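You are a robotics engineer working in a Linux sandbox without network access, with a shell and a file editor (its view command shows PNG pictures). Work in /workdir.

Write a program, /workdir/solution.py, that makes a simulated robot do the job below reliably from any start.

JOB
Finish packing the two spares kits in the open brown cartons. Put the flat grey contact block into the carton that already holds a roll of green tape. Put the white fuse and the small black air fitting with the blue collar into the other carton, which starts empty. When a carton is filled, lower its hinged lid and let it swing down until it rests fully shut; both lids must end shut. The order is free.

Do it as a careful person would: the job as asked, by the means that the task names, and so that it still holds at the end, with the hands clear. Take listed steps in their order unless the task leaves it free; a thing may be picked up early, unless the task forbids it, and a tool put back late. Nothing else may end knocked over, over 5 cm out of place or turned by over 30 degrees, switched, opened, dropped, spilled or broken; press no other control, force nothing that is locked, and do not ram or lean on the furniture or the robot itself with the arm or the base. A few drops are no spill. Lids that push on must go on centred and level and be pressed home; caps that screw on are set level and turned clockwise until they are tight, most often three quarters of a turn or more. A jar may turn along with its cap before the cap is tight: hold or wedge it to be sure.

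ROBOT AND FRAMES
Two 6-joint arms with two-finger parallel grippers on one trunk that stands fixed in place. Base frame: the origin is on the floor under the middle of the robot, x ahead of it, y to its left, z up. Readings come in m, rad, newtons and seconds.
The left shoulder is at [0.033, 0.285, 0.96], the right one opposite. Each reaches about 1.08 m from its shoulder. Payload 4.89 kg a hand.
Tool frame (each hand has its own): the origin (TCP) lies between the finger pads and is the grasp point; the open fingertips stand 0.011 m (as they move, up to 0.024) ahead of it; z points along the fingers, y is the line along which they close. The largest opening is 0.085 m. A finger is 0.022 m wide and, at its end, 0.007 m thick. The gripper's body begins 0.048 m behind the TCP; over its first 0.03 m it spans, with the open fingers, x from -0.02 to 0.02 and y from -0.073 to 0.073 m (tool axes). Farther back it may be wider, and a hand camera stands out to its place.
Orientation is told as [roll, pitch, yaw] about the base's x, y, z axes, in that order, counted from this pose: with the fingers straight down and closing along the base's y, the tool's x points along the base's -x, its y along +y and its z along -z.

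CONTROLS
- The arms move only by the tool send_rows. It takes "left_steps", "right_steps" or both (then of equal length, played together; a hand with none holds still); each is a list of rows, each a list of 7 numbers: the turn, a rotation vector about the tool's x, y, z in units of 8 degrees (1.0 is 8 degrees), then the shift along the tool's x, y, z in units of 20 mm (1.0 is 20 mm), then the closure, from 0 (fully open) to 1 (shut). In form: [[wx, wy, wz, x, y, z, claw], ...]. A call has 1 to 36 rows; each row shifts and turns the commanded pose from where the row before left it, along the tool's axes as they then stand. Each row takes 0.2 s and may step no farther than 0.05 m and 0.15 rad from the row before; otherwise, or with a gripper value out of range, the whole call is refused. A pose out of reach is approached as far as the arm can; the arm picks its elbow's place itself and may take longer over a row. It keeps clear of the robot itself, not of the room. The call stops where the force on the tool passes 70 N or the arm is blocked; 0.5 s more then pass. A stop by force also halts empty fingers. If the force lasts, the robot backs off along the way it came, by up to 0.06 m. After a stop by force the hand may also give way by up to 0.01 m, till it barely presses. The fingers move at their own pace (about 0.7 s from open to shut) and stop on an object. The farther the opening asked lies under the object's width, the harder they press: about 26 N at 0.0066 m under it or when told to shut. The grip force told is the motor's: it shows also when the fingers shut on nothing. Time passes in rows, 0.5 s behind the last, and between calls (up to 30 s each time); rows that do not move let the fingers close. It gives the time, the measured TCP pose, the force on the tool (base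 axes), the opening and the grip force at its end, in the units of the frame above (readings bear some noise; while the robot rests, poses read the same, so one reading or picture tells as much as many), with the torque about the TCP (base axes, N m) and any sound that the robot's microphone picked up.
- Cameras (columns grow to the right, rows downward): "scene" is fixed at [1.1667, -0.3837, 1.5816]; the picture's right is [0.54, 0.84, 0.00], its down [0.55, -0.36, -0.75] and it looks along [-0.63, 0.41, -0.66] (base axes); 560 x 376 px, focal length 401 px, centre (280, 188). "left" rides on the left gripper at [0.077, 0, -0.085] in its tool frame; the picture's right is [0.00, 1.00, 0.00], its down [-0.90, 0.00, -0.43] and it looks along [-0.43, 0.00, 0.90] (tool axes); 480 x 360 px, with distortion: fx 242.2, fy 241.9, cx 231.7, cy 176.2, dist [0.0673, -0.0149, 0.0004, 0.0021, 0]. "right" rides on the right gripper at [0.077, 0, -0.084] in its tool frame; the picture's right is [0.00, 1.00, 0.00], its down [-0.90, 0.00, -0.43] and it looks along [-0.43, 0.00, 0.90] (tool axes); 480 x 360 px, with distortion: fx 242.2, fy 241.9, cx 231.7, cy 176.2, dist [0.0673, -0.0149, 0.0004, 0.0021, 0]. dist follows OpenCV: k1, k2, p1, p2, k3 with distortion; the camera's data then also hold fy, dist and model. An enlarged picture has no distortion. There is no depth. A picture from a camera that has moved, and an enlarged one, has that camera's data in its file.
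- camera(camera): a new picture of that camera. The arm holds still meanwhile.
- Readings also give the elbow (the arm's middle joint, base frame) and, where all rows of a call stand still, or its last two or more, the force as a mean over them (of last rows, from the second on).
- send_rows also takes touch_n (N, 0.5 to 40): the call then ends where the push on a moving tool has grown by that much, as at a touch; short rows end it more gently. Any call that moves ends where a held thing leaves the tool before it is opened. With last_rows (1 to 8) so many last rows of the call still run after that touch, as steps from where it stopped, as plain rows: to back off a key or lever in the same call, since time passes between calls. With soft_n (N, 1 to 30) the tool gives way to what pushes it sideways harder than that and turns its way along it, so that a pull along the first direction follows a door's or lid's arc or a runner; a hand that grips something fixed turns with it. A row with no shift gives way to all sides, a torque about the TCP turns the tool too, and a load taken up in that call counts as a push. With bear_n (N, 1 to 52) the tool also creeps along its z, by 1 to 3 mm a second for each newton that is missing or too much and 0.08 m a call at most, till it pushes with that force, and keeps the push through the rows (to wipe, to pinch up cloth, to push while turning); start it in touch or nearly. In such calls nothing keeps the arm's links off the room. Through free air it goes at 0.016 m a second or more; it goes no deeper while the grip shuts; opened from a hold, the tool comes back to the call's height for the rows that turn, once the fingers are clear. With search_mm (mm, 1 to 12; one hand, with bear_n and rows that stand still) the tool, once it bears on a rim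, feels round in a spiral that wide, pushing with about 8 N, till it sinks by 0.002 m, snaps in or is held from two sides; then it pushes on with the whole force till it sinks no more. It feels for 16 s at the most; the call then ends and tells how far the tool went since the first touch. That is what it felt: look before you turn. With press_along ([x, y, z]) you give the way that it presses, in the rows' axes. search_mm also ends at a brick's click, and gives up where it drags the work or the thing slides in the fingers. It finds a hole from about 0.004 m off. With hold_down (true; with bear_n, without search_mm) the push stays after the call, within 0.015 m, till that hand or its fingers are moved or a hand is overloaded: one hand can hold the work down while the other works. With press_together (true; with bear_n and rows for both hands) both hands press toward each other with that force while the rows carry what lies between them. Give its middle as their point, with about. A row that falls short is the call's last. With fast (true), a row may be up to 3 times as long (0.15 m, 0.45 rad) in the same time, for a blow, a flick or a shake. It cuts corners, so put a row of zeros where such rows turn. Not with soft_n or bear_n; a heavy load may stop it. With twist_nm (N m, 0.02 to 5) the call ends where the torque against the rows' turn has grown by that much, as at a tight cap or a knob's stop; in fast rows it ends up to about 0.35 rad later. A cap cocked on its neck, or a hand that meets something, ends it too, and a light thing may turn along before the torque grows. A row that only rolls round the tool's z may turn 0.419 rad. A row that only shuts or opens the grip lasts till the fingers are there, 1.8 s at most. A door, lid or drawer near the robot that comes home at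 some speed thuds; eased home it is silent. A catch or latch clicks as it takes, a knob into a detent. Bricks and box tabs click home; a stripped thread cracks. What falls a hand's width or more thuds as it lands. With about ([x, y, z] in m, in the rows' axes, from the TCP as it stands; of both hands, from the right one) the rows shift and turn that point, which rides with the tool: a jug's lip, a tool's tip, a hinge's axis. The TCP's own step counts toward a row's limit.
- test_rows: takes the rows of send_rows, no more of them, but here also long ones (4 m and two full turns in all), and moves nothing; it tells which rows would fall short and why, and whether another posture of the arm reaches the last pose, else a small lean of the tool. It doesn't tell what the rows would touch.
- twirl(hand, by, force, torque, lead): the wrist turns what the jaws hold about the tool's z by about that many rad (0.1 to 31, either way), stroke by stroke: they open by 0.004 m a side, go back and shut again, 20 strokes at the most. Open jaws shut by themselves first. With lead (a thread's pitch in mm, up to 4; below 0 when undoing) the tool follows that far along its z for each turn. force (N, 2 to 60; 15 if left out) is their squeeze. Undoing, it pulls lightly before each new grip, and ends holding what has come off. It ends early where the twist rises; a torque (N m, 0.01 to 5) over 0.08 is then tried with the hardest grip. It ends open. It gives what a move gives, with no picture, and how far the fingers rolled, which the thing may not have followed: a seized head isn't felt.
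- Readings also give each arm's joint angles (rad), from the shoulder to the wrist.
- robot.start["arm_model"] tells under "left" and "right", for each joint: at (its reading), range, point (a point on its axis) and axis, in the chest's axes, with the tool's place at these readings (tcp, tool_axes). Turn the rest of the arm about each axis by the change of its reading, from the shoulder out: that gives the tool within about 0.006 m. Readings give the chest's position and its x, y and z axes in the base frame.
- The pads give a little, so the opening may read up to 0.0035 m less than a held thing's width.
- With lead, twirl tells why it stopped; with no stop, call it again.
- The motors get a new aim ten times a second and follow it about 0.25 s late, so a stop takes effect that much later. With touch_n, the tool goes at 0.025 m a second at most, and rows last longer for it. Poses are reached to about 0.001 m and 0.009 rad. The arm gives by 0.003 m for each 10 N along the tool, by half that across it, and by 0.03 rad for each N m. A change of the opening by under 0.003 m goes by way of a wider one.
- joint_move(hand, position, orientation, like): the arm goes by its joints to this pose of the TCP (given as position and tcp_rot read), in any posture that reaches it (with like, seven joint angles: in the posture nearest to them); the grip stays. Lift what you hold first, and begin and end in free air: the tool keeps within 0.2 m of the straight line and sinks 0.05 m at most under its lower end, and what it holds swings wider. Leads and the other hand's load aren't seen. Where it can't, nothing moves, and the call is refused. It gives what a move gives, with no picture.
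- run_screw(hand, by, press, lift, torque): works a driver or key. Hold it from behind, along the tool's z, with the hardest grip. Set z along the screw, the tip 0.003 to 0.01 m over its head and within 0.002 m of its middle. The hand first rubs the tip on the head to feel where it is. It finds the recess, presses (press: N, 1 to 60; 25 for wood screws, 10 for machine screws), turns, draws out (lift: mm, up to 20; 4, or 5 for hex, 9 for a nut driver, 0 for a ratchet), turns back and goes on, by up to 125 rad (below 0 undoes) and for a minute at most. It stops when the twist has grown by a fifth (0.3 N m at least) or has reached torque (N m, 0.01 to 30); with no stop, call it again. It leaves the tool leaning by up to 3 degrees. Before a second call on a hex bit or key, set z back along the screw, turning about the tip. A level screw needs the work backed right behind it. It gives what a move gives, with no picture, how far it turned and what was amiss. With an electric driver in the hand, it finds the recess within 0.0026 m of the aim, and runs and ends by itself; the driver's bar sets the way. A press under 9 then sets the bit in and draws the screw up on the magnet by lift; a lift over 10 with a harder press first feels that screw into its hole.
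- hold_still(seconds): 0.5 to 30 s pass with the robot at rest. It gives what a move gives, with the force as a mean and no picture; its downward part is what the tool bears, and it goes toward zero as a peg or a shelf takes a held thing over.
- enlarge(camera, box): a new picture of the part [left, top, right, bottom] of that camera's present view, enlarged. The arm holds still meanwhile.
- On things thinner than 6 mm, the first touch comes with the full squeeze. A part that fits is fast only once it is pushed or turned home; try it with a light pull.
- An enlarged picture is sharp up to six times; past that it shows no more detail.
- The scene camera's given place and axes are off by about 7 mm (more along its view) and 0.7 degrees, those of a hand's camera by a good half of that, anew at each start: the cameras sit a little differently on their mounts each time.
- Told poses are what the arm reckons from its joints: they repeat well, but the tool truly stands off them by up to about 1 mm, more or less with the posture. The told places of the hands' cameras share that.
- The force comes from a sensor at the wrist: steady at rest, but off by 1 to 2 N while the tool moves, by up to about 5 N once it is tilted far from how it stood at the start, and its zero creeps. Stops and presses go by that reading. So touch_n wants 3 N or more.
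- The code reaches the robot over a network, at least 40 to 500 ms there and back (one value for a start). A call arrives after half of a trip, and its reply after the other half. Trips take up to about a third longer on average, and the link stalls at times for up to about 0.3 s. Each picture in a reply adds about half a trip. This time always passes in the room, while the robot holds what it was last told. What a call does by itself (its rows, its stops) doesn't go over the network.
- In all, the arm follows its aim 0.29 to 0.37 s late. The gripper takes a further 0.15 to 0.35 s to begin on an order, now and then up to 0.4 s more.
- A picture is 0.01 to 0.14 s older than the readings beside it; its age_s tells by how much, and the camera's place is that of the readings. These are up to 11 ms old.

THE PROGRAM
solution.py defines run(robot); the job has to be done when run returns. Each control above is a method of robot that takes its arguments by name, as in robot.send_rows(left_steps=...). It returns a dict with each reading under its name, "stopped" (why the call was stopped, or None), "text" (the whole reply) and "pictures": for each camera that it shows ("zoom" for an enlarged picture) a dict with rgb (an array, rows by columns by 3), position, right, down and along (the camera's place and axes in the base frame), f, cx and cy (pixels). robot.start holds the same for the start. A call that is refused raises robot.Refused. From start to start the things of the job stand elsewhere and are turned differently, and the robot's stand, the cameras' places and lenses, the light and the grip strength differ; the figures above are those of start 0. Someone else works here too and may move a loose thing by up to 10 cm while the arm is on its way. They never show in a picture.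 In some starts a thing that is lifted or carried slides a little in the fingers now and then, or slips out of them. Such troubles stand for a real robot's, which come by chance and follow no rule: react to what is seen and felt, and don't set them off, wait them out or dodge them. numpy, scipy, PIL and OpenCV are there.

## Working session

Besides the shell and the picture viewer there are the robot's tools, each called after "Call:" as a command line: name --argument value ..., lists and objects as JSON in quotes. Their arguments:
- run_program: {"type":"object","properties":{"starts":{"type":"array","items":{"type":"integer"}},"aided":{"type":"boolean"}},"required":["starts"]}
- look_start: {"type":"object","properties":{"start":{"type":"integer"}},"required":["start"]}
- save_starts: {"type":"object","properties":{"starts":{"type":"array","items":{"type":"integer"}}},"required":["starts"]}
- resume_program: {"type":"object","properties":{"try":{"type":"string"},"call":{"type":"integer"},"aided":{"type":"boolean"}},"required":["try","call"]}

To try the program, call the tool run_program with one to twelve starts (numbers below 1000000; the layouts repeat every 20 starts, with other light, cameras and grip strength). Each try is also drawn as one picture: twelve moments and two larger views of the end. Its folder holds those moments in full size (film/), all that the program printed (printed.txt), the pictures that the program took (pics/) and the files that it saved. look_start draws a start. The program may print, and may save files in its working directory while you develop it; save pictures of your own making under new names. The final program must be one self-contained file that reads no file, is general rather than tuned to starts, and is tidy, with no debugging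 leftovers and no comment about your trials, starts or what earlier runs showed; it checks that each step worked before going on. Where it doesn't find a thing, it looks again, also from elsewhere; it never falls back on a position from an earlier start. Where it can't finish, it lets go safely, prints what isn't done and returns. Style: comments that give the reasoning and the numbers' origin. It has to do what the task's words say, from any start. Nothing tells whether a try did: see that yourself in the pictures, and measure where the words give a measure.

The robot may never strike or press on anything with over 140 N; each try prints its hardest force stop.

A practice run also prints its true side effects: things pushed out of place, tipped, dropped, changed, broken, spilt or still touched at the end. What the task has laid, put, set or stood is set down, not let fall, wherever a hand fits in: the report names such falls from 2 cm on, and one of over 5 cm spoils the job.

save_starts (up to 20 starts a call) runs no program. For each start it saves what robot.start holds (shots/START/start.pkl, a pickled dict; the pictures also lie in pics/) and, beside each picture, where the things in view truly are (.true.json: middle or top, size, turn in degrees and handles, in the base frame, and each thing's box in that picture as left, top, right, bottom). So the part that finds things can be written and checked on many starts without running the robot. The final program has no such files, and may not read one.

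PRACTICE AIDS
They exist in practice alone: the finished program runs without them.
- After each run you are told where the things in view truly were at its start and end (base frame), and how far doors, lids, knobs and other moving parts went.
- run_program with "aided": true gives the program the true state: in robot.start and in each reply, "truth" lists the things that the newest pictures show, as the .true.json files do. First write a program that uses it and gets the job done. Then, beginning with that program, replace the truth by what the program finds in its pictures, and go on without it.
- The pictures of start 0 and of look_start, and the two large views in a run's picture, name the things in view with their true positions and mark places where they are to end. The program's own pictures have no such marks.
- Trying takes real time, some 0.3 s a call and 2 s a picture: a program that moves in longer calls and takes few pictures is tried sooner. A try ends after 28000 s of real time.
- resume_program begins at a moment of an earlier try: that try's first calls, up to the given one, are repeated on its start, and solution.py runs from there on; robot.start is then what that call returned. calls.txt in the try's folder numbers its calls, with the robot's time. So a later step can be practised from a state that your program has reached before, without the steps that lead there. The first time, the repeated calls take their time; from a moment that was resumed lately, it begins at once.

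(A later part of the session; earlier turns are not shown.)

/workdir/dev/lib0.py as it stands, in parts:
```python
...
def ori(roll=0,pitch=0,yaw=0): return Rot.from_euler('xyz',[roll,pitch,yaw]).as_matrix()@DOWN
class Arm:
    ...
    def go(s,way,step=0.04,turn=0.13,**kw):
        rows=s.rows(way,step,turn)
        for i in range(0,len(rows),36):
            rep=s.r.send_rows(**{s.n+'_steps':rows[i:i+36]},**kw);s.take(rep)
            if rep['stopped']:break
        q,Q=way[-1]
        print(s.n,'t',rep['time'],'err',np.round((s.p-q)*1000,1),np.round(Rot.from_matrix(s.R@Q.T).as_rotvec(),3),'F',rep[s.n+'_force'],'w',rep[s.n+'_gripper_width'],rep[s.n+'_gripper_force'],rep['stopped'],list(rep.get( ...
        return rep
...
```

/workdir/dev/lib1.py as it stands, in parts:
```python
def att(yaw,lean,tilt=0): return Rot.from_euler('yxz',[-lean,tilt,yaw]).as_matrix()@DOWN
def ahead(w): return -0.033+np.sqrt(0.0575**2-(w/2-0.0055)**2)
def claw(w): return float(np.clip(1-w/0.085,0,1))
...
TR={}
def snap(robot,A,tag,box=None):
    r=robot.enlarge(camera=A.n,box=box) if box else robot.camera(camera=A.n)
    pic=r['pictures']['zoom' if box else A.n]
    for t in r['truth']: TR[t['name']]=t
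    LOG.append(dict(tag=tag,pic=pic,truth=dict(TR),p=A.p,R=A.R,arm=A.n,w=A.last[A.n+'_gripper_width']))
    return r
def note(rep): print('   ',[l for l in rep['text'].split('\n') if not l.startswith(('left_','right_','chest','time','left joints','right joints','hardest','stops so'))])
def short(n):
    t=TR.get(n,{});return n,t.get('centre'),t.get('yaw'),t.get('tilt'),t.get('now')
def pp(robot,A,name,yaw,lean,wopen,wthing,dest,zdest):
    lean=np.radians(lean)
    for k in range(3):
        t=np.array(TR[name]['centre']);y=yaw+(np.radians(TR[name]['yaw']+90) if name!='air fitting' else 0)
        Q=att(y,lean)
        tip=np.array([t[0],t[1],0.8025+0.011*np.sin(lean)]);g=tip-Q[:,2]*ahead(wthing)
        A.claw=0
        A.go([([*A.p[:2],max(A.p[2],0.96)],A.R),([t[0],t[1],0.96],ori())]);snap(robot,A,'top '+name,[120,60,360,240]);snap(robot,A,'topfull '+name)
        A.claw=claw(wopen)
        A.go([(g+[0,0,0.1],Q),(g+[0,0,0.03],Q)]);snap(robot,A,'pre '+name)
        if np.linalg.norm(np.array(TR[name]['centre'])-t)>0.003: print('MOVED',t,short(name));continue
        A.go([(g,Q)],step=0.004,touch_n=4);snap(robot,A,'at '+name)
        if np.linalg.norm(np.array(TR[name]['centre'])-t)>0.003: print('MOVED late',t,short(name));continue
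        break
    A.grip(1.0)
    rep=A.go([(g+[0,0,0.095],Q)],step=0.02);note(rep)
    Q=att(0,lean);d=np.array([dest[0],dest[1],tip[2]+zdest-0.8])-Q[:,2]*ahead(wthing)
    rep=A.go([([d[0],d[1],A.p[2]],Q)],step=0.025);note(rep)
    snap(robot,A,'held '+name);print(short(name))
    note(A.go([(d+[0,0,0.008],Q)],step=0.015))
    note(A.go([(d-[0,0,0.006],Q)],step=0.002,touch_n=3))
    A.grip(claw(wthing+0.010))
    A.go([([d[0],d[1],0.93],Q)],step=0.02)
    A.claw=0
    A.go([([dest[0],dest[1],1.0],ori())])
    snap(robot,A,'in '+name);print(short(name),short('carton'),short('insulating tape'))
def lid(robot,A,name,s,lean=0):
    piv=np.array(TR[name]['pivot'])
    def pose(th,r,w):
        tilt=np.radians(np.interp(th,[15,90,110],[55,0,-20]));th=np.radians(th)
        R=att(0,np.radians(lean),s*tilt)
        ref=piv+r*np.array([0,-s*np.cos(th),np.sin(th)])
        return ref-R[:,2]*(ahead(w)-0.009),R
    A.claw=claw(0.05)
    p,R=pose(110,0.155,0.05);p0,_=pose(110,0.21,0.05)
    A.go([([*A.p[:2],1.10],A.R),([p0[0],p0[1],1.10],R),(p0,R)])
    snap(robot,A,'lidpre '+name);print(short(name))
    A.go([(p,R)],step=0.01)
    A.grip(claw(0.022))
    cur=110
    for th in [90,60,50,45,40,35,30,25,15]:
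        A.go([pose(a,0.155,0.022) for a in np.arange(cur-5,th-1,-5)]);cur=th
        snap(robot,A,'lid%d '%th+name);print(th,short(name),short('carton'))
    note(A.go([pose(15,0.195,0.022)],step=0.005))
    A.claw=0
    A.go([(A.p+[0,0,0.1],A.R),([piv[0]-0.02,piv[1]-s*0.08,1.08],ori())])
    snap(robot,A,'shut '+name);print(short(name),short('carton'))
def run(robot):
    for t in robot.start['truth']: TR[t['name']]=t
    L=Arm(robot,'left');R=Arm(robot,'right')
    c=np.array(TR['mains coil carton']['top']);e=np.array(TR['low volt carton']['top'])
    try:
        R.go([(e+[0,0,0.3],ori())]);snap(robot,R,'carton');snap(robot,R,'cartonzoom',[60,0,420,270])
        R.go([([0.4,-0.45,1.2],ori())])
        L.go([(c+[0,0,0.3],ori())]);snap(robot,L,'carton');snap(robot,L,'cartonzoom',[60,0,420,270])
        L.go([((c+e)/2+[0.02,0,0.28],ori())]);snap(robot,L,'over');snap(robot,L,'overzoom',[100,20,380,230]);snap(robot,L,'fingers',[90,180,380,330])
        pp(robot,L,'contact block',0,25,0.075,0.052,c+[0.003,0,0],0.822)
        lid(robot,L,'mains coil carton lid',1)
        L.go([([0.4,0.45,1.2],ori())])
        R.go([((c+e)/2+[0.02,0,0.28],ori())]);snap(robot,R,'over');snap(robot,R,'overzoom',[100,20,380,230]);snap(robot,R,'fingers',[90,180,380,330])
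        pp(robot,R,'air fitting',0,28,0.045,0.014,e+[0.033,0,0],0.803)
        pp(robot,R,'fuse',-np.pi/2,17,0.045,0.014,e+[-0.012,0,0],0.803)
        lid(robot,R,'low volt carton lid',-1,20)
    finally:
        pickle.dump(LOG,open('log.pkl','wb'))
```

```bash
cd /workdir; grep -v "^    \[\]" runs/005_start2/printed.txt | grep -v "None \[\] None$" | cut -c1-230 | grep -v "^[0-9]* (" | head -40
```

```text
left grip 1.0 18.0 0.0521 40.8 [0.8, 0.8, 0.7] None
('contact block', [0.572, 0.15, 0.903], -90.0, 0, None)
left t 25.7 err [0.8 0.4 6.7] [-0.004  0.    -0.002] F [1.4, -0.1, 1.8] w 0.0521 41.0 stopped in row 7 (left hand): the force on the tool changed by as much as was asked; the commanded pose now lies on the row's line, as far along
    ["stopped in row 7 (left hand): the force on the tool changed by as much as was asked; the commanded pose now lies on the row's line, as far along as the tool got"]
left grip 0.2705882352941177 27.0 0.0616 0.0 [0.7, 0.3, 0.6] None
('contact block', [0.573, 0.151, 0.83], -90.0, 0, None) ('carton', [0.55, -0.3, 0.838], 180.0, 0, None) ('insulating tape', [0.57, 0.15, 0.812], -90.0, 0, None)
('mains coil carton lid', [0.57, 0.258, 0.955], None, None, 110.1)
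left grip 0.7411764705882353 36.1 0.0224 0.1 [1.3, 1.9, 0.7] None
('mains coil carton lid', [0.57, 0.151, 0.902], None, None, 17.1) ('carton', [0.55, -0.3, 0.838], 180.0, 0, None)
MOVED [ 0.64  -0.07   0.811] ('air fitting', [0.671, -0.023, 0.811], -89.0, 0, None)
MOVED [ 0.671 -0.023  0.811] ('air fitting', [0.691, 0.006, 0.811], -89.0, 0, None)
right grip 1.0 75.9 0.0141 41.0 [0.9, -0.1, 2.3] None
('air fitting', [0.583, -0.299, 0.905], -91.0, 1, None)
right t 84.8 err [ 0.2 -0.2  6.8] [-0.003  0.002 -0.005] F [0.4, -0.8, 1.2] w 0.0141 40.4 stopped in row 6 (right hand): the force on the tool changed by as much as was asked; the commanded pose now lies on the row's line, as far 
    ["stopped in row 6 (right hand): the force on the tool changed by as much as was asked; the commanded pose now lies on the row's line, as far along as the tool got"]
right grip 0.7176470588235294 86.2 0.0243 0.0 [0.1, -1.0, 0.5] None
('air fitting', [0.584, -0.301, 0.814], -92.0, 0, None) ('carton', [0.55, -0.3, 0.838], 180.0, 0, None) ('insulating tape', [0.57, 0.15, 0.812], -90.0, 0, None)
right grip 1.0 100.3 0.0137 40.6 [-0.1, 0.4, 0.8] None
('fuse', [0.538, -0.3, 0.901], 0.0, 1, None)
right t 108.5 err [ 0.2 -0.9 16.3] [ 0.001  0.002 -0.002] F [0.4, 0.1, 1.8] w 0.0 31.0 stopped in row 3 (right hand): the force on the tool changed by as much as was asked; the commanded pose now lies on the row's line, as far alo
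    ["stopped in row 3 (right hand): the force on the tool changed by as much as was asked; the commanded pose now lies on the row's line, as far along as the tool got"]
right grip 0.7176470588235294 109.8 0.0239 0.0 [0.1, -0.4, -0.2] None
('fuse', [0.537, -0.296, 0.81], 0.0, 33, None) ('carton', [0.55, -0.3, 0.838], 180.0, 0, None) ('insulating tape', [0.57, 0.15, 0.812], -90.0, 0, None)
('low volt carton lid', [0.55, -0.409, 0.955], None, None, 110.1)
right grip 0.7411764705882353 119.5 0.022 0.1 [-0.5, -0.4, 0.3] None
('low volt carton lid', [0.55, -0.301, 0.901], None, None, 16.7) ('carton', [0.55, -0.3, 0.838], 180.0, 0, None)
```

View /workdir/runs/005_start2/film.png

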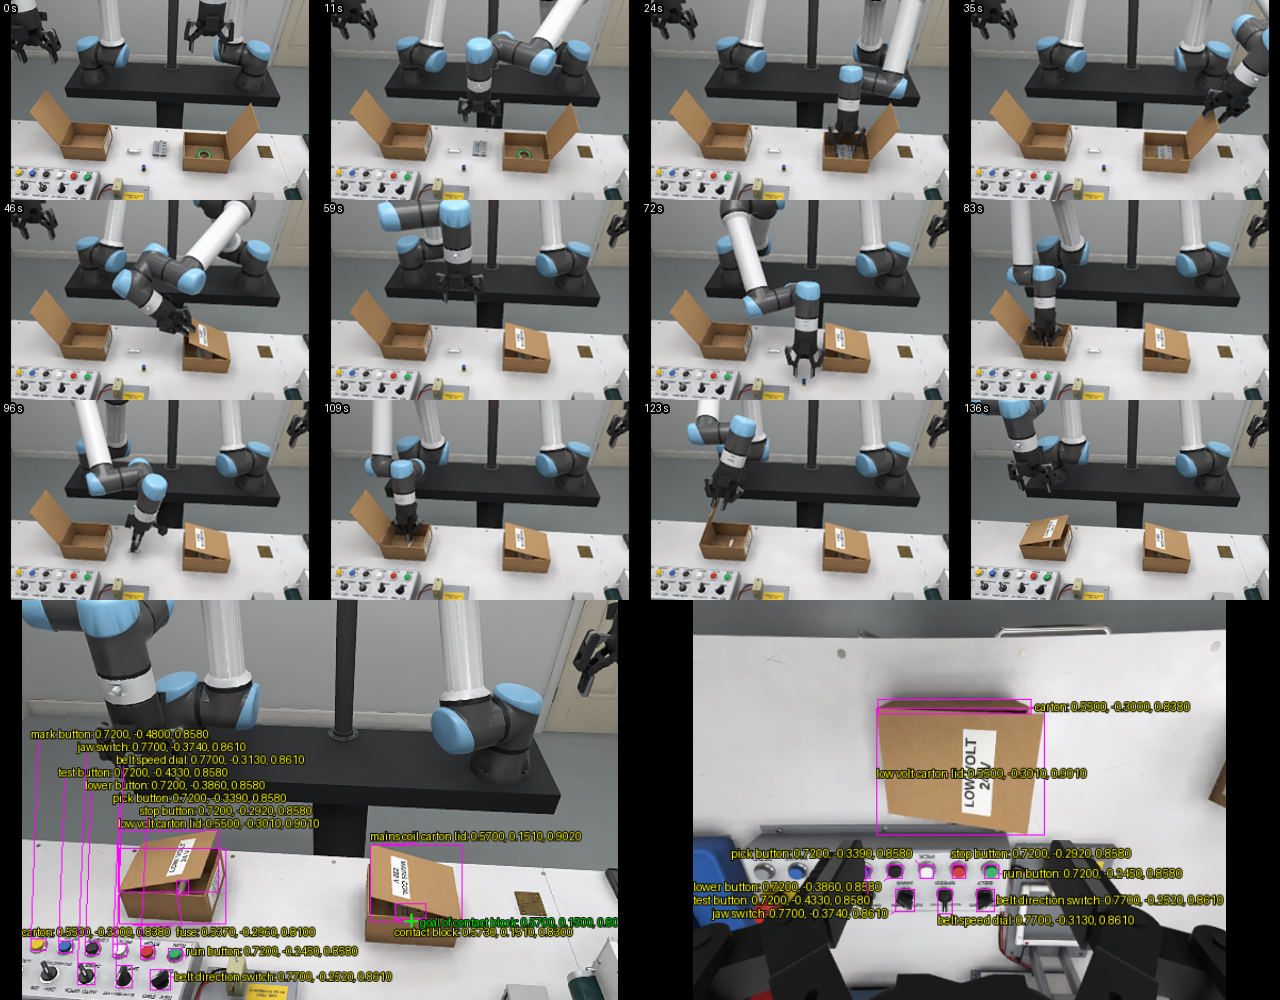

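```bash
cd /workdir; grep -n "" runs/005_start2/printed.txt | sed -n '/t 9[4-9]\./,/t 112/p' | grep -v "\[\]$" | cut -c1-150; python3 -c "
import pickle,numpy as np
from PIL import Image
L=pickle.load(open('runs/005_start2/log.pkl','rb'))
print([(i,l['tag']) for i,l in enumerate(L) if not l['tag'].startswith('lid')])
sel=[l for l in L if l['tag'] in ('pre fuse','at fuse','held fuse','in fuse','pre contact block','at contact block','held contact block','in contact block','at air fitting')]
W=Image.new('RGB',(1440,1080))
for i,l in enumerate(sel): W.paste(Image.fromarray(l['pic']['rgb']),(480*(i%3),360*(i//3)))
W.save('dev/v.png')"
```

```text
74:right t 96.0 err [ 1.3 -0.3 -0.3] [ 0.002 -0.004 -0.001] F [-0.2, 0.0, -0.4] w 0.0452 0.0 None [] None
75:right t 98.5 err [-0.8 -0.8  0.4] [ 0.004 -0.004  0.001] F [-0.1, -0.2, 0.5] w 0.0452 0.1 None [] None
76:right grip 1.0 100.3 0.0137 40.6 [-0.1, 0.4, 0.8] None
77:right t 102.0 err [-0.3  0.7 -0.2] [-0.005 -0.002  0.002] F [-0.2, 0.3, -0.1] w 0.0137 40.8 None [] None
79:right t 105.3 err [0.3 0.3 0. ] [ 0.001  0.002 -0.002] F [0.7, 0.0, 0.0] w 0.0137 40.9 None [] None
81:('fuse', [0.538, -0.3, 0.901], 0.0, 1, None)
82:right t 107.4 err [ 0.1 -0.9  2.2] [ 0.001  0.004 -0.002] F [-1.8, -0.6, 6.5] w 0.0 30.8 None [] None
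84:right t 108.5 err [ 0.2 -0.9 16.3] [ 0.001  0.002 -0.002] F [0.4, 0.1, 1.8] w 0.0 31.0 stopped in row 3 (right hand): the force on the tool changed
85:    ["stopped in row 3 (right hand): the force on the tool changed by as much as was asked; the commanded pose now lies on the row's line, as far a
86:right grip 0.7176470588235294 109.8 0.0239 0.0 [0.1, -0.4, -0.2] None
87:right t 111.6 err [-0.2  0.2  0. ] [ 0.002 -0.     0.008] F [0.6, -0.1, 0.0] w 0.0239 0.0 None [] None
88:right t 113.6 err [ 0.1  1.  -0.1] [-0.004  0.     0.   ] F [0.2, 0.3, 0.1] w 0.0847 0.1 None [] None
89:('fuse', [0.537, -0.296, 0.81], 0.0, 33, None) ('carton', [0.55, -0.3, 0.838], 180.0, 0, None) ('insulating tape', [0.57, 0.15, 0.812], -90.0, 0, N
90:right t 116.0 err [-0.9 -0.7  0.4] [ 0.003 -0.006 -0.002] F [0.7, 0.3, 0.7] w 0.05 0.0 None [] None
91:('low volt carton lid', [0.55, -0.409, 0.955], None, None, 110.1)
92:right t 118.0 err [-0.4  0.4  0.1] [ 0.001  0.002 -0.002] F [-0.3, -0.1, 0.1] w 0.05 0.0 None [] None
93:right grip 0.7411764705882353 119.5 0.022 0.1 [-0.5, -0.4, 0.3] None
94:right t 121.1 err [0.1 0.  0.4] [-0.005  0.     0.001] F [-0.1, 0.3, 0.3] w 0.022 0.1 None [] None
95:90 ('low volt carton lid', [0.55, -0.385, 0.96], None, None, 93.4) ('carton', [0.55, -0.3, 0.838], 180.0, 0, None)
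96:right t 123.1 err [ 0.4  0.2 -0.4] [ 0.     0.005 -0.001] F [-0.1, -0.2, 0.1] w 0.022 0.1 None [] None
97:60 ('low volt carton lid', [0.55, -0.342, 0.951], None, None, 63.0) ('carton', [0.55, -0.3, 0.838], 180.0, 0, None)
98:right t 124.3 err [-0.1  0.2  0.1] [ 0.004 -0.004  0.   ] F [0.1, -0.1, -0.1] w 0.022 0.1 None [] None
99:50 ('low volt carton lid', [0.55, -0.33, 0.944], None, None, 52.9) ('carton', [0.55, -0.3, 0.838], 180.0, 0, None)
100:right t 125.4 err [-0.2  0.1 -0.1] [ 0.    -0.002  0.   ] F [-0.5, -1.2, 0.0] w 0.022 0.0 None [] None
101:45 ('low volt carton lid', [0.55, -0.324, 0.939], None, None, 47.7) ('carton', [0.55, -0.3, 0.838], 180.0, 0, None)
102:right t 126.4 err [-0.1 -0.1  0.2] [-0.     0.002 -0.   ] F [-0.2, -0.4, -0.4] w 0.022 0.0 None [] None
103:40 ('low volt carton lid', [0.55, -0.319, 0.934], None, None, 42.7) ('carton', [0.55, -0.3, 0.838], 180.0, 0, None)
104:right t 127.4 err [0.  0.1 0.1] [ 0.001 -0.005  0.001] F [0.1, -0.4, -0.1] w 0.022 0.0 None [] None
105:35 ('low volt carton lid', [0.55, -0.314, 0.928], None, None, 37.5) ('carton', [0.55, -0.3, 0.838], 180.0, 0, None)
106:right t 128.4 err [-0.4 -0.2  0. ] [0.001 0.005 0.001] F [0.1, -0.3, -0.3] w 0.022 0.0 None [] None
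107:30 ('low volt carton lid', [0.55, -0.31, 0.922], None, None, 32.5) ('carton', [0.55, -0.3, 0.838], 180.0, 0, None)
108:right t 129.5 err [ 0.2 -0.2 -0.1] [-0.003 -0.002 -0.001] F [-0.2, -0.5, -0.4] w 0.022 0.1 None [] None
109:25 ('low volt carton lid', [0.55, -0.306, 0.916], None, None, 27.3) ('carton', [0.55, -0.3, 0.838], 180.0, 0, None)
110:right t 130.8 err [-0.3 -0.1  0.2] [-0.001  0.005 -0.002] F [-0.4, -0.7, -1.4] w 0.022 0.0 None [] None
111:15 ('low volt carton lid', [0.55, -0.301, 0.902], None, None, 17.1) ('carton', [0.55, -0.3, 0.838], 180.0, 0, None)
112:right t 133.4 err [-0.5 -0.6 -0.1] [-0.003 -0.005  0.006] F [-0.6, -0.8, -1.0] w 0.022 0.0 None [] None
114:right t 136.3 err [ 0.6  0.1 -0.2] [ 0.     0.004 -0.005] F [0.2, 0.5, 0.2] w 0.0851 0.2 None [] None
115:('low volt carton lid', [0.55, -0.301, 0.901], None, None, 16.7) ('carton', [0.55, -0.3, 0.838], 180.0, 0, None)
[(0, 'carton'), (1, 'cartonzoom'), (2, 'carton'), (3, 'cartonzoom'), (4, 'over'), (5, 'overzoom'), (6, 'fingers'), (7, 'top contact block'), (8, 'topfull contact block'), (9, 'pre contact block'), (10, 'at contact block'), (11, 'held contact block'), (12, 'in contact block'), (23, 'shut mains coil carton lid'), (24, 'over'), (25, 'overzoom'), (26, 'fingers'), (27, 'top air fitting'), (28, 'topfull air fitting'), (29, 'pre air fitting'), (30, 'top air fitting'), (31, 'topfull air fitting'), (32, 'pre air fitting'), (33, 'top air fitting'), (34, 'topfull air fitting'), (35, 'pre air fitting'), (36, 'at air fitting'), (37, 'held air fitting'), (38, 'in air fitting'), (39, 'top fuse'), (40, 'topfull fuse'), (41, 'pre fuse'), (42, 'at fuse'), (43, 'held fuse'), (44, 'in fuse'), (55, 'shut low volt carton lid')]
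```

View /workdir/dev/v.png

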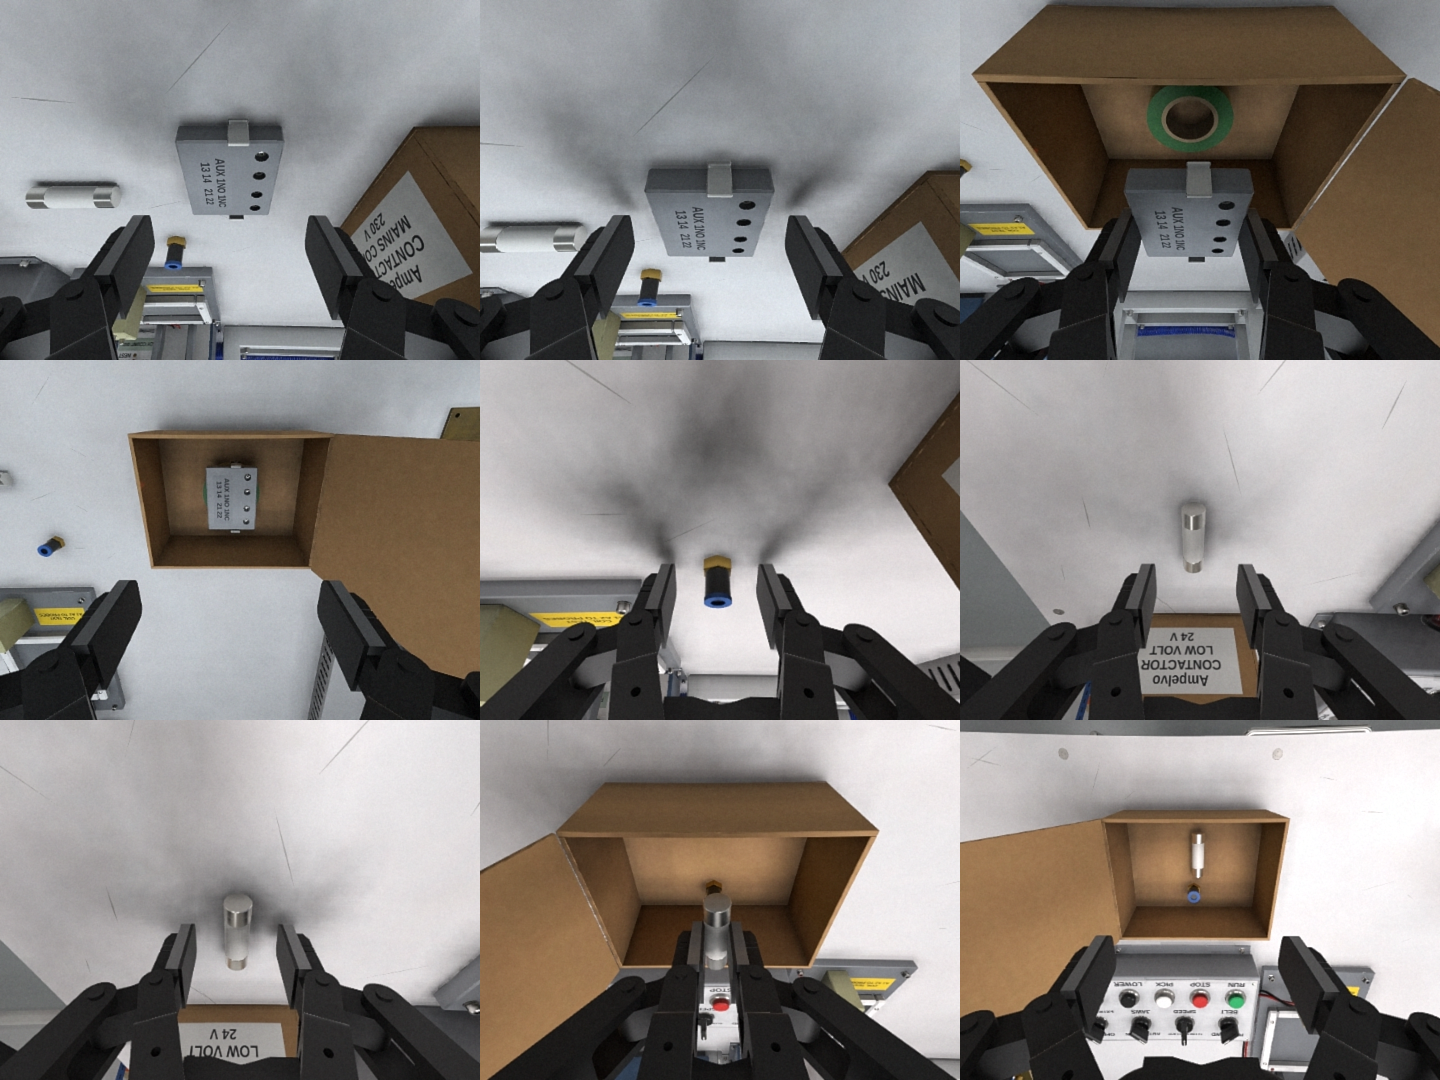

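```bash
cd /workdir; python3 - <<'EOF'
s=open('dev/lib1.py').read()
a=s.index('def lid(');b=s.index('def run(')
s=s[:a]+'''def lid(robot,A,name,s,lean=0,w=0.06):
    piv=np.array(TR[name]['pivot'])
    def pose(th,r,off=0.002):
        tilt=np.radians(min(0,90-th));th=np.radians(th)
        R=att(0,np.radians(lean),s*tilt)
        ref=piv+r*np.array([0,-s*np.cos(th),np.sin(th)])+off*np.array([0,s*np.sin(th),np.cos(th)])
        return ref-R[:,2]*ahead(w)-s*R[:,1]*w/2,R
    A.claw=claw(w)
    p,R=pose(110,0.145,0.025);p0,_=pose(110,0.21,0.025)
    A.go([([*A.p[:2],1.10],A.R),([p0[0],p0[1],1.10],R),(p0,R)])
    snap(robot,A,'lidpre '+name);print(short(name))
    A.go([(p,R),pose(110,0.145)],step=0.01)
    cur=110
    for th in [60,20,12,8,5,3,2]:
        A.go([pose(a,0.145) for a in np.linspace(cur,th,int((cur-th)/5)+2)[1:]]);cur=th
        robot.hold_still(seconds=1)
        snap(robot,A,'lid%d '%th+name);print(th,short(name),short('carton'))
    note(A.go([(A.p-[0,0,0.012],A.R)],step=0.002,touch_n=3));print('tip z',A.p[2]-ahead(w))
    snap(robot,A,'lid0 '+name);print(short(name))
    A.claw=0
    A.go([(A.p+[0,0,0.1],A.R),([piv[0]-0.02,piv[1]-s*0.08,1.05],ori())])
    robot.hold_still(seconds=10)
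    snap(robot,A,'shut '+name);print(short(name),short('carton'))
'''+s[b:]
s=s.replace("0.8025+0.011","0.801+0.011").replace("'lid%d '%th+name);print(th,short(name),short('carton'))","'lid%d '%th+name);print(th,TR[name]['now'],TR[name]['pivot'])")
open('dev/lib1.py','w').write(s)
s=open('dev/lib0.py').read()
s=s.replace("rep['stopped'],list(rep.get('pictures',{})), rep.get('sound'))","(rep['stopped'] or '')[:70])")
open('dev/lib0.py','w').write(s)
EOF
cat dev/lib0.py dev/lib1.py > solution.py
```

```text
(no output)
```

Call:
run_program --starts '[7,4]' --aided true

```text
start 7: the program ran to its end; ended at 173 s after 125 calls; force stops 0; side effects: none; picture: runs/006_start7/film.png
truly, at the start (base frame, m): contact block middle [0.69, 0.13, 0.808], turned -90.0 degrees; mains coil carton top [0.72, 0.3, 0.803], turned 0.0 degrees; mains coil carton lid middle [0.72, 0.408, 0.955], turned to 110.1 degrees (shut 0.0, open 150.0); fuse middle [0.71, 0.03, 0.807], turned -90.0 degrees; low volt carton top [0.7, -0.15, 0.803], turned 180.0 degrees; air fitting middle [0.79, 0.08, 0.811], turned -90.0 degrees; low volt carton lid middle [0.7, -0.259, 0.955], turned to 110.1 degrees (shut 0.0, open 150.0); carton middle [0.7, -0.15, 0.838], turned 180.0 degrees
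truly, at the end (base frame, m): mains coil carton lid middle [0.72, 0.297, 0.878], turned to -0.0 degrees (shut 0.0, open 150.0); fuse middle [0.688, -0.15, 0.81], turned 0.0 degrees; air fitting middle [0.733, -0.15, 0.814], turned -90.0 degrees; low volt carton lid middle [0.7, -0.147, 0.878], turned to -0.0 degrees (shut 0.0, open 150.0); carton middle [0.7, -0.15, 0.838], turned 180.0 degrees; stop button middle [0.87, -0.142, 0.858], slid to -0.0 (shut 0.0, open 0.004); pick button middle [0.87, -0.189, 0.858], slid to -0.0 (shut 0.0, open 0.004); run button middle [0.87, -0.095, 0.858], slid to -0.0 (shut 0.0, open 0.004); lower button middle [0.87, -0.236, 0.858], slid to -0.0 (shut 0.0, open 0.004); test button middle [0.87, -0.283, 0.858], slid to -0.0 (shut 0.0, open 0.004); belt speed dial middle [0.92, -0.163, 0.861], turned to 0.0 degrees (shut -60.0, open 60.0); belt direction switch middle [0.92, -0.102, 0.861], turned to 45.0 degrees (shut -45.0, open 45.0); jaw switch middle [0.92, -0.224, 0.861], turned to -45.0 degrees (shut -45.0, open 45.0); mark button middle [0.87, -0.33, 0.858], slid to -0.0 (shut 0.0, open 0.004); extraction switch middle [0.92, -0.285, 0.861], turned to -45.0 degrees (shut -45.0, open 45.0); reset button middle [0.87, -0.377, 0.858], slid to -0.0 (shut 0.0, open 0.004)
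truly, parts that move: mains coil carton lid turns from 0 (shut) to 150 (open) degrees: 110.1 at the start, -0 to 110.1 on the way, -0 at the end; low volt carton lid turns from 0 (shut) to 150 (open) degrees: 110.1 at the start, -0 to 110.1 on the way, -0 at the end; stop button slides from 0 (shut) to 4 (open) mm: -0 at the start, -0 to -0 on the way, -0 at the end; pick button slides from 0 (shut) to 4 (open) mm: -0 at the start, -0 to -0 on the way, -0 at the end; run button slides from 0 (shut) to 4 (open) mm: -0 at the start, -0 to -0 on the way, -0 at the end; lower button slides from 0 (shut) to 4 (open) mm: -0 at the start, -0 to -0 on the way, -0 at the end; test button slides from 0 (shut) to 4 (open) mm: -0 at the start, -0 to -0 on the way, -0 at the end; belt speed dial turns from -60 (shut) to 60 (open) degrees: 0 at the start, 0 to 0 on the way, 0 at the end
.3 err [ 0.3  0.3 -0.2] [-0.002 -0.002  0.001] F [0.3, -0.2, 0.4] w 0.0136 42.9 
    []
right t 124.2 err [-0.   0.2  6.2] [-0.002 -0.002  0.001] F [0.0, 0.3, 2.2] w 0.0136 43.2 stopped in row 6 (right hand): the force on the tool changed by as muc
    ["stopped in row 6 (right hand): the force on the tool changed by as much as was asked; the commanded pose now lies on the row's line, as far along as the tool got"]
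right grip 0.7176470588235294 125.6 0.0245 0.1 [0.2, 0.0, 1.4] None
right t 127.3 err [-0.1  0.   0.1] [0.004 0.007 0.001] F [0.3, -0.3, 0.6] w 0.0245 0.1 
right t 129.2 err [0.8 0.  0.1] [-0.004  0.    -0.007] F [0.1, -0.2, -0.5] w 0.0853 0.1 
('fuse', [0.688, -0.15, 0.81], 0.0, 0, None) ('carton', [0.7, -0.15, 0.838], 180.0, 0, None) ('insulating tape', [0.72, 0.3, 0.812], -90.0, 0, None)
right t 131.7 err [-0.1 -0.6 -0.7] [0.003 0.004 0.003] F [-0.2, 0.3, 2.1] w 0.0598 0.1 
('low volt carton lid', [0.7, -0.259, 0.955], None, None, 110.1)
right t 134.6 err [ 0.   0.6 -0.4] [-0.003 -0.004  0.003] F [0.4, 0.2, 2.2] w 0.0598 0.0 
right t 137.6 err [ 0.8 -0.1  0.7] [ 0.003  0.    -0.002] F [0.7, -0.1, 1.4] w 0.0598 0.1 
60 59.7 [0.7, -0.23, 0.877]
right t 141.9 err [ 0.8 -0.1  0.1] [ 0.003  0.    -0.002] F [0.0, -0.6, 1.0] w 0.0598 0.2 
20 18.9 [0.7, -0.23, 0.877]
right t 144.9 err [-0.6 -0.5  0.2] [-0.005 -0.004 -0.002] F [0.0, -0.2, 1.7] w 0.0598 0.0 
12 10.8 [0.7, -0.23, 0.877]
right t 147.6 err [0.1 1.  0.3] [ 0.004  0.    -0.003] F [0.4, -0.6, 1.0] w 0.0598 0.0 
8 6.7 [0.7, -0.23, 0.877]
right t 150.4 err [-0.1 -0.1 -1.4] [-0.     0.008  0.007] F [0.6, -0.6, 1.3] w 0.0598 0.1 
5 3.3 [0.7, -0.23, 0.877]
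right t 153.2 err [-0.3 -0.3  1.2] [-0.005 -0.003 -0.002] F [0.2, -0.4, 1.5] w 0.0598 0.0 
3 2.2 [0.7, -0.23, 0.877]
right t 155.9 err [ 0.8  0.1 -0.1] [ 0.005  0.    -0.002] F [0.1, -0.7, 1.1] w 0.0598 0.0 
2 0.4 [0.7, -0.23, 0.877]
right t 159.1 err [ 0.1 -0.1 10.2] [-0.002  0.    -0.001] F [0.2, -0.5, 2.0] w 0.0605 0.5 stopped in row 3 (right hand): the force on the tool changed by as muc
    ["stopped in row 3 (right hand): the force on the tool changed by as much as was asked; the commanded pose now lies on the row's line, as far along as the tool got"]
tip z 0.8809807727854402
('low volt carton lid', [0.7, -0.147, 0.878], None, None, -0.0)
right t 162.1 err [-0.1  0.2 -0.4] [-0.003 -0.002 -0.   ] F [0.4, 0.0, 0.3] w 0.0853 0.1 
('low volt carton lid', [0.7, -0.147, 0.878], None, None, -0.0) ('carton', [0.7, -0.15, 0.838], 180.0, 0, None)

start 4: the program ran to its end; ended at 201 s after 130 calls; force stops 0; side effects: none; picture: runs/006_start4/film.png
truly, at the start (base frame, m): contact block middle [0.69, -0.02, 0.808], turned -90.0 degrees; mains coil carton top [0.72, 0.15, 0.803], turned 0.0 degrees; mains coil carton lid middle [0.72, 0.258, 0.955], turned to 110.1 degrees (shut 0.0, open 150.0); fuse middle [0.71, -0.12, 0.807], turned -90.0 degrees; low volt carton top [0.7, -0.3, 0.803], turned 180.0 degrees; air fitting middle [0.79, -0.07, 0.811], turned -90.0 degrees; low volt carton lid middle [0.7, -0.409, 0.955], turned to 110.1 degrees (shut 0.0, open 150.0); carton middle [0.72, 0.15, 0.838], turned 0.0 degrees; insulating tape middle [0.72, 0.15, 0.812], turned -90.0 degrees
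truly, at the end (base frame, m): mains coil carton lid middle [0.72, 0.147, 0.878], turned to -0.0 degrees (shut 0.0, open 150.0); fuse middle [0.688, -0.3, 0.81], turned 0.0 degrees; air fitting middle [0.734, -0.3, 0.814], turned -90.0 degrees; low volt carton lid middle [0.7, -0.297, 0.878], turned to -0.0 degrees (shut 0.0, open 150.0); carton middle [0.7, -0.3, 0.838], turned 180.0 degrees; stop button middle [0.87, -0.292, 0.858], slid to -0.0 (shut 0.0, open 0.004); pick button middle [0.87, -0.339, 0.858], slid to -0.0 (shut 0.0, open 0.004); run button middle [0.87, -0.245, 0.858], slid to -0.0 (shut 0.0, open 0.004); lower button middle [0.87, -0.386, 0.858], slid to -0.0 (shut 0.0, open 0.004); test button middle [0.87, -0.433, 0.858], slid to -0.0 (shut 0.0, open 0.004); belt speed dial middle [0.92, -0.313, 0.861], turned to 0.0 degrees (shut -60.0, open 60.0); belt direction switch middle [0.92, -0.252, 0.861], turned to 45.0 degrees (shut -45.0, open 45.0); jaw switch middle [0.92, -0.374, 0.861], turned to -45.0 degrees (shut -45.0, open 45.0); mark button middle [0.87, -0.48, 0.858], slid to -0.0 (shut 0.0, open 0.004); extraction switch middle [0.92, -0.435, 0.861], turned to -45.0 degrees (shut -45.0, open 45.0); reset button middle [0.87, -0.527, 0.858], slid to -0.0 (shut 0.0, open 0.004)
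truly, parts that move: mains coil carton lid turns from 0 (shut) to 150 (open) degrees: 110.1 at the start, -0 to 110.1 on the way, -0 at the end; low volt carton lid turns from 0 (shut) to 150 (open) degrees: 110.1 at the start, -0 to 110.1 on the way, -0 at the end; stop button slides from 0 (shut) to 4 (open) mm: -0 at the start, -0 to -0 on the way, -0 at the end; pick button slides from 0 (shut) to 4 (open) mm: -0 at the start, -0 to -0 on the way, -0 at the end; run button slides from 0 (shut) to 4 (open) mm: -0 at the start, -0 to -0 on the way, -0 at the end; lower button slides from 0 (shut) to 4 (open) mm: -0 at the start, -0 to -0 on the way, -0 at the end; test button slides from 0 (shut) to 4 (open) mm: -0 at the start, -0 to -0 on the way, -0 at the end; belt speed dial turns from -60 (shut) to 60 (open) degrees: 0 at the start, 0 to 0 on the way, 0 at the end
-1.   0.  -0.6] [ 0.005 -0.    -0.004] F [0.7, -0.4, 0.9] w 0.0136 27.6 
    []
right t 147.2 err [-0.   0.1  7.5] [-0.002  0.004  0.002] F [0.4, -0.1, 1.3] w 0.0136 28.4 stopped in row 5 (right hand): the force on the tool changed by as muc
    ["stopped in row 5 (right hand): the force on the tool changed by as much as was asked; the commanded pose now lies on the row's line, as far along as the tool got"]
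right grip 0.7176470588235294 148.7 0.0244 0.1 [0.0, 0.0, 0.3] None
right t 150.8 err [-0.5  0.  -0.6] [-0.002  0.004  0.002] F [0.2, -0.6, -0.3] w 0.0244 0.1 
right t 153.0 err [-0.1  0.1  0.3] [ 0.    -0.005  0.003] F [-0.1, -0.9, -0.4] w 0.0852 0.0 
('fuse', [0.688, -0.3, 0.81], 0.0, 0, None) ('carton', [0.7, -0.3, 0.838], 180.0, 0, None) ('insulating tape', [0.72, 0.15, 0.812], -90.0, 0, None)
right t 155.9 err [-0.2 -0.5  0.4] [ 0.003 -0.    -0.001] F [0.1, -0.7, 0.4] w 0.0604 0.0 
('low volt carton lid', [0.7, -0.409, 0.955], None, None, 110.1)
right t 159.3 err [-0.2 -0.7 -0.2] [ 0.001  0.    -0.002] F [-0.3, -0.9, 0.8] w 0.0604 0.1 
right t 162.4 err [ 0.   0.4 -0.4] [-0.005 -0.002  0.002] F [0.4, -0.9, 0.2] w 0.0604 0.0 
60 59.6 [0.7, -0.38, 0.877]
right t 167.2 err [ 0.4  0.2 -0. ] [ 0.003  0.002 -0.006] F [0.4, -1.1, 0.6] w 0.0604 0.1 
20 18.9 [0.7, -0.38, 0.877]
right t 170.7 err [-0.3 -0.3 -0.2] [0.004 0.002 0.003] F [0.2, -0.6, 0.3] w 0.0604 0.0 
12 10.8 [0.7, -0.38, 0.877]
right t 173.9 err [ 0.3  0.3 -0.3] [-0.005  0.     0.002] F [0.2, -0.6, 0.5] w 0.0604 0.0 
8 6.7 [0.7, -0.38, 0.877]
right t 177.2 err [ 0.3 -0.5  0.1] [-0.005 -0.002 -0.007] F [0.6, -0.7, 0.4] w 0.0604 0.0 
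5 3.8 [0.7, -0.38, 0.877]
right t 180.4 err [-0.3  0.1 -0.3] [0.003 0.002 0.001] F [-0.3, -0.6, 0.5] w 0.0604 0.1 
3 1.6 [0.7, -0.38, 0.877]
right t 183.6 err [-0.2  0.2  0.3] [0.003 0.002 0.001] F [-0.4, -0.5, 0.3] w 0.0604 0.1 
2 0.8 [0.7, -0.38, 0.877]
right t 187.2 err [0.  0.2 9.9] [-0.001 -0.     0.002] F [0.1, -0.7, 1.1] w 0.0604 0.1 stopped in row 4 (right hand): the force on the tool changed by as muc
    ["stopped in row 4 (right hand): the force on the tool changed by as much as was asked; the commanded pose now lies on the row's line, as far along as the tool got"]
tip z 0.8810807727854402
('low volt carton lid', [0.7, -0.297, 0.878], None, None, -0.0)
right t 189.7 err [-0.7  0.7 -0.1] [ 0.002 -0.005  0.002] F [-0.3, -0.6, -0.5] w 0.0852 0.0 
('low volt carton lid', [0.7, -0.297, 0.878], None, None, -0.0) ('carton', [0.7, -0.3, 0.838], 180.0, 0, None)
```

```bash
cd /workdir; grep -h "MOVED\|left the tool\|leant" runs/006*/printed.txt | cut -c1-200; python3 -c "
import pickle,numpy as np
from PIL import Image
W=Image.new('RGB',(1440,760))
for i,r in enumerate(['005_start2','006_start7','006_start4']):
    L=pickle.load(open(f'runs/{r}/log.pkl','rb'))
    l=[l for l in L if l['tag']=='fingers'][0];W.paste(Image.fromarray(l['pic']['rgb']),(480*i,360));print(l['pic']['rgb'].shape,l['pic']['f'])
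    l=[l for l in L if l['tag']=='overzoom'][0];W.paste(Image.fromarray(l['pic']['rgb']),(480*i,0))
W.crop((0,0,1440,620)).save('dev/v.png')"
```

```text
MOVED [ 0.69  -0.02   0.808] ('contact block', [0.638, -0.085, 0.808], -123.0, 0, None)
(358, 480, 3) 409.5
(358, 480, 3) 409.5
(358, 480, 3) 409.5
```

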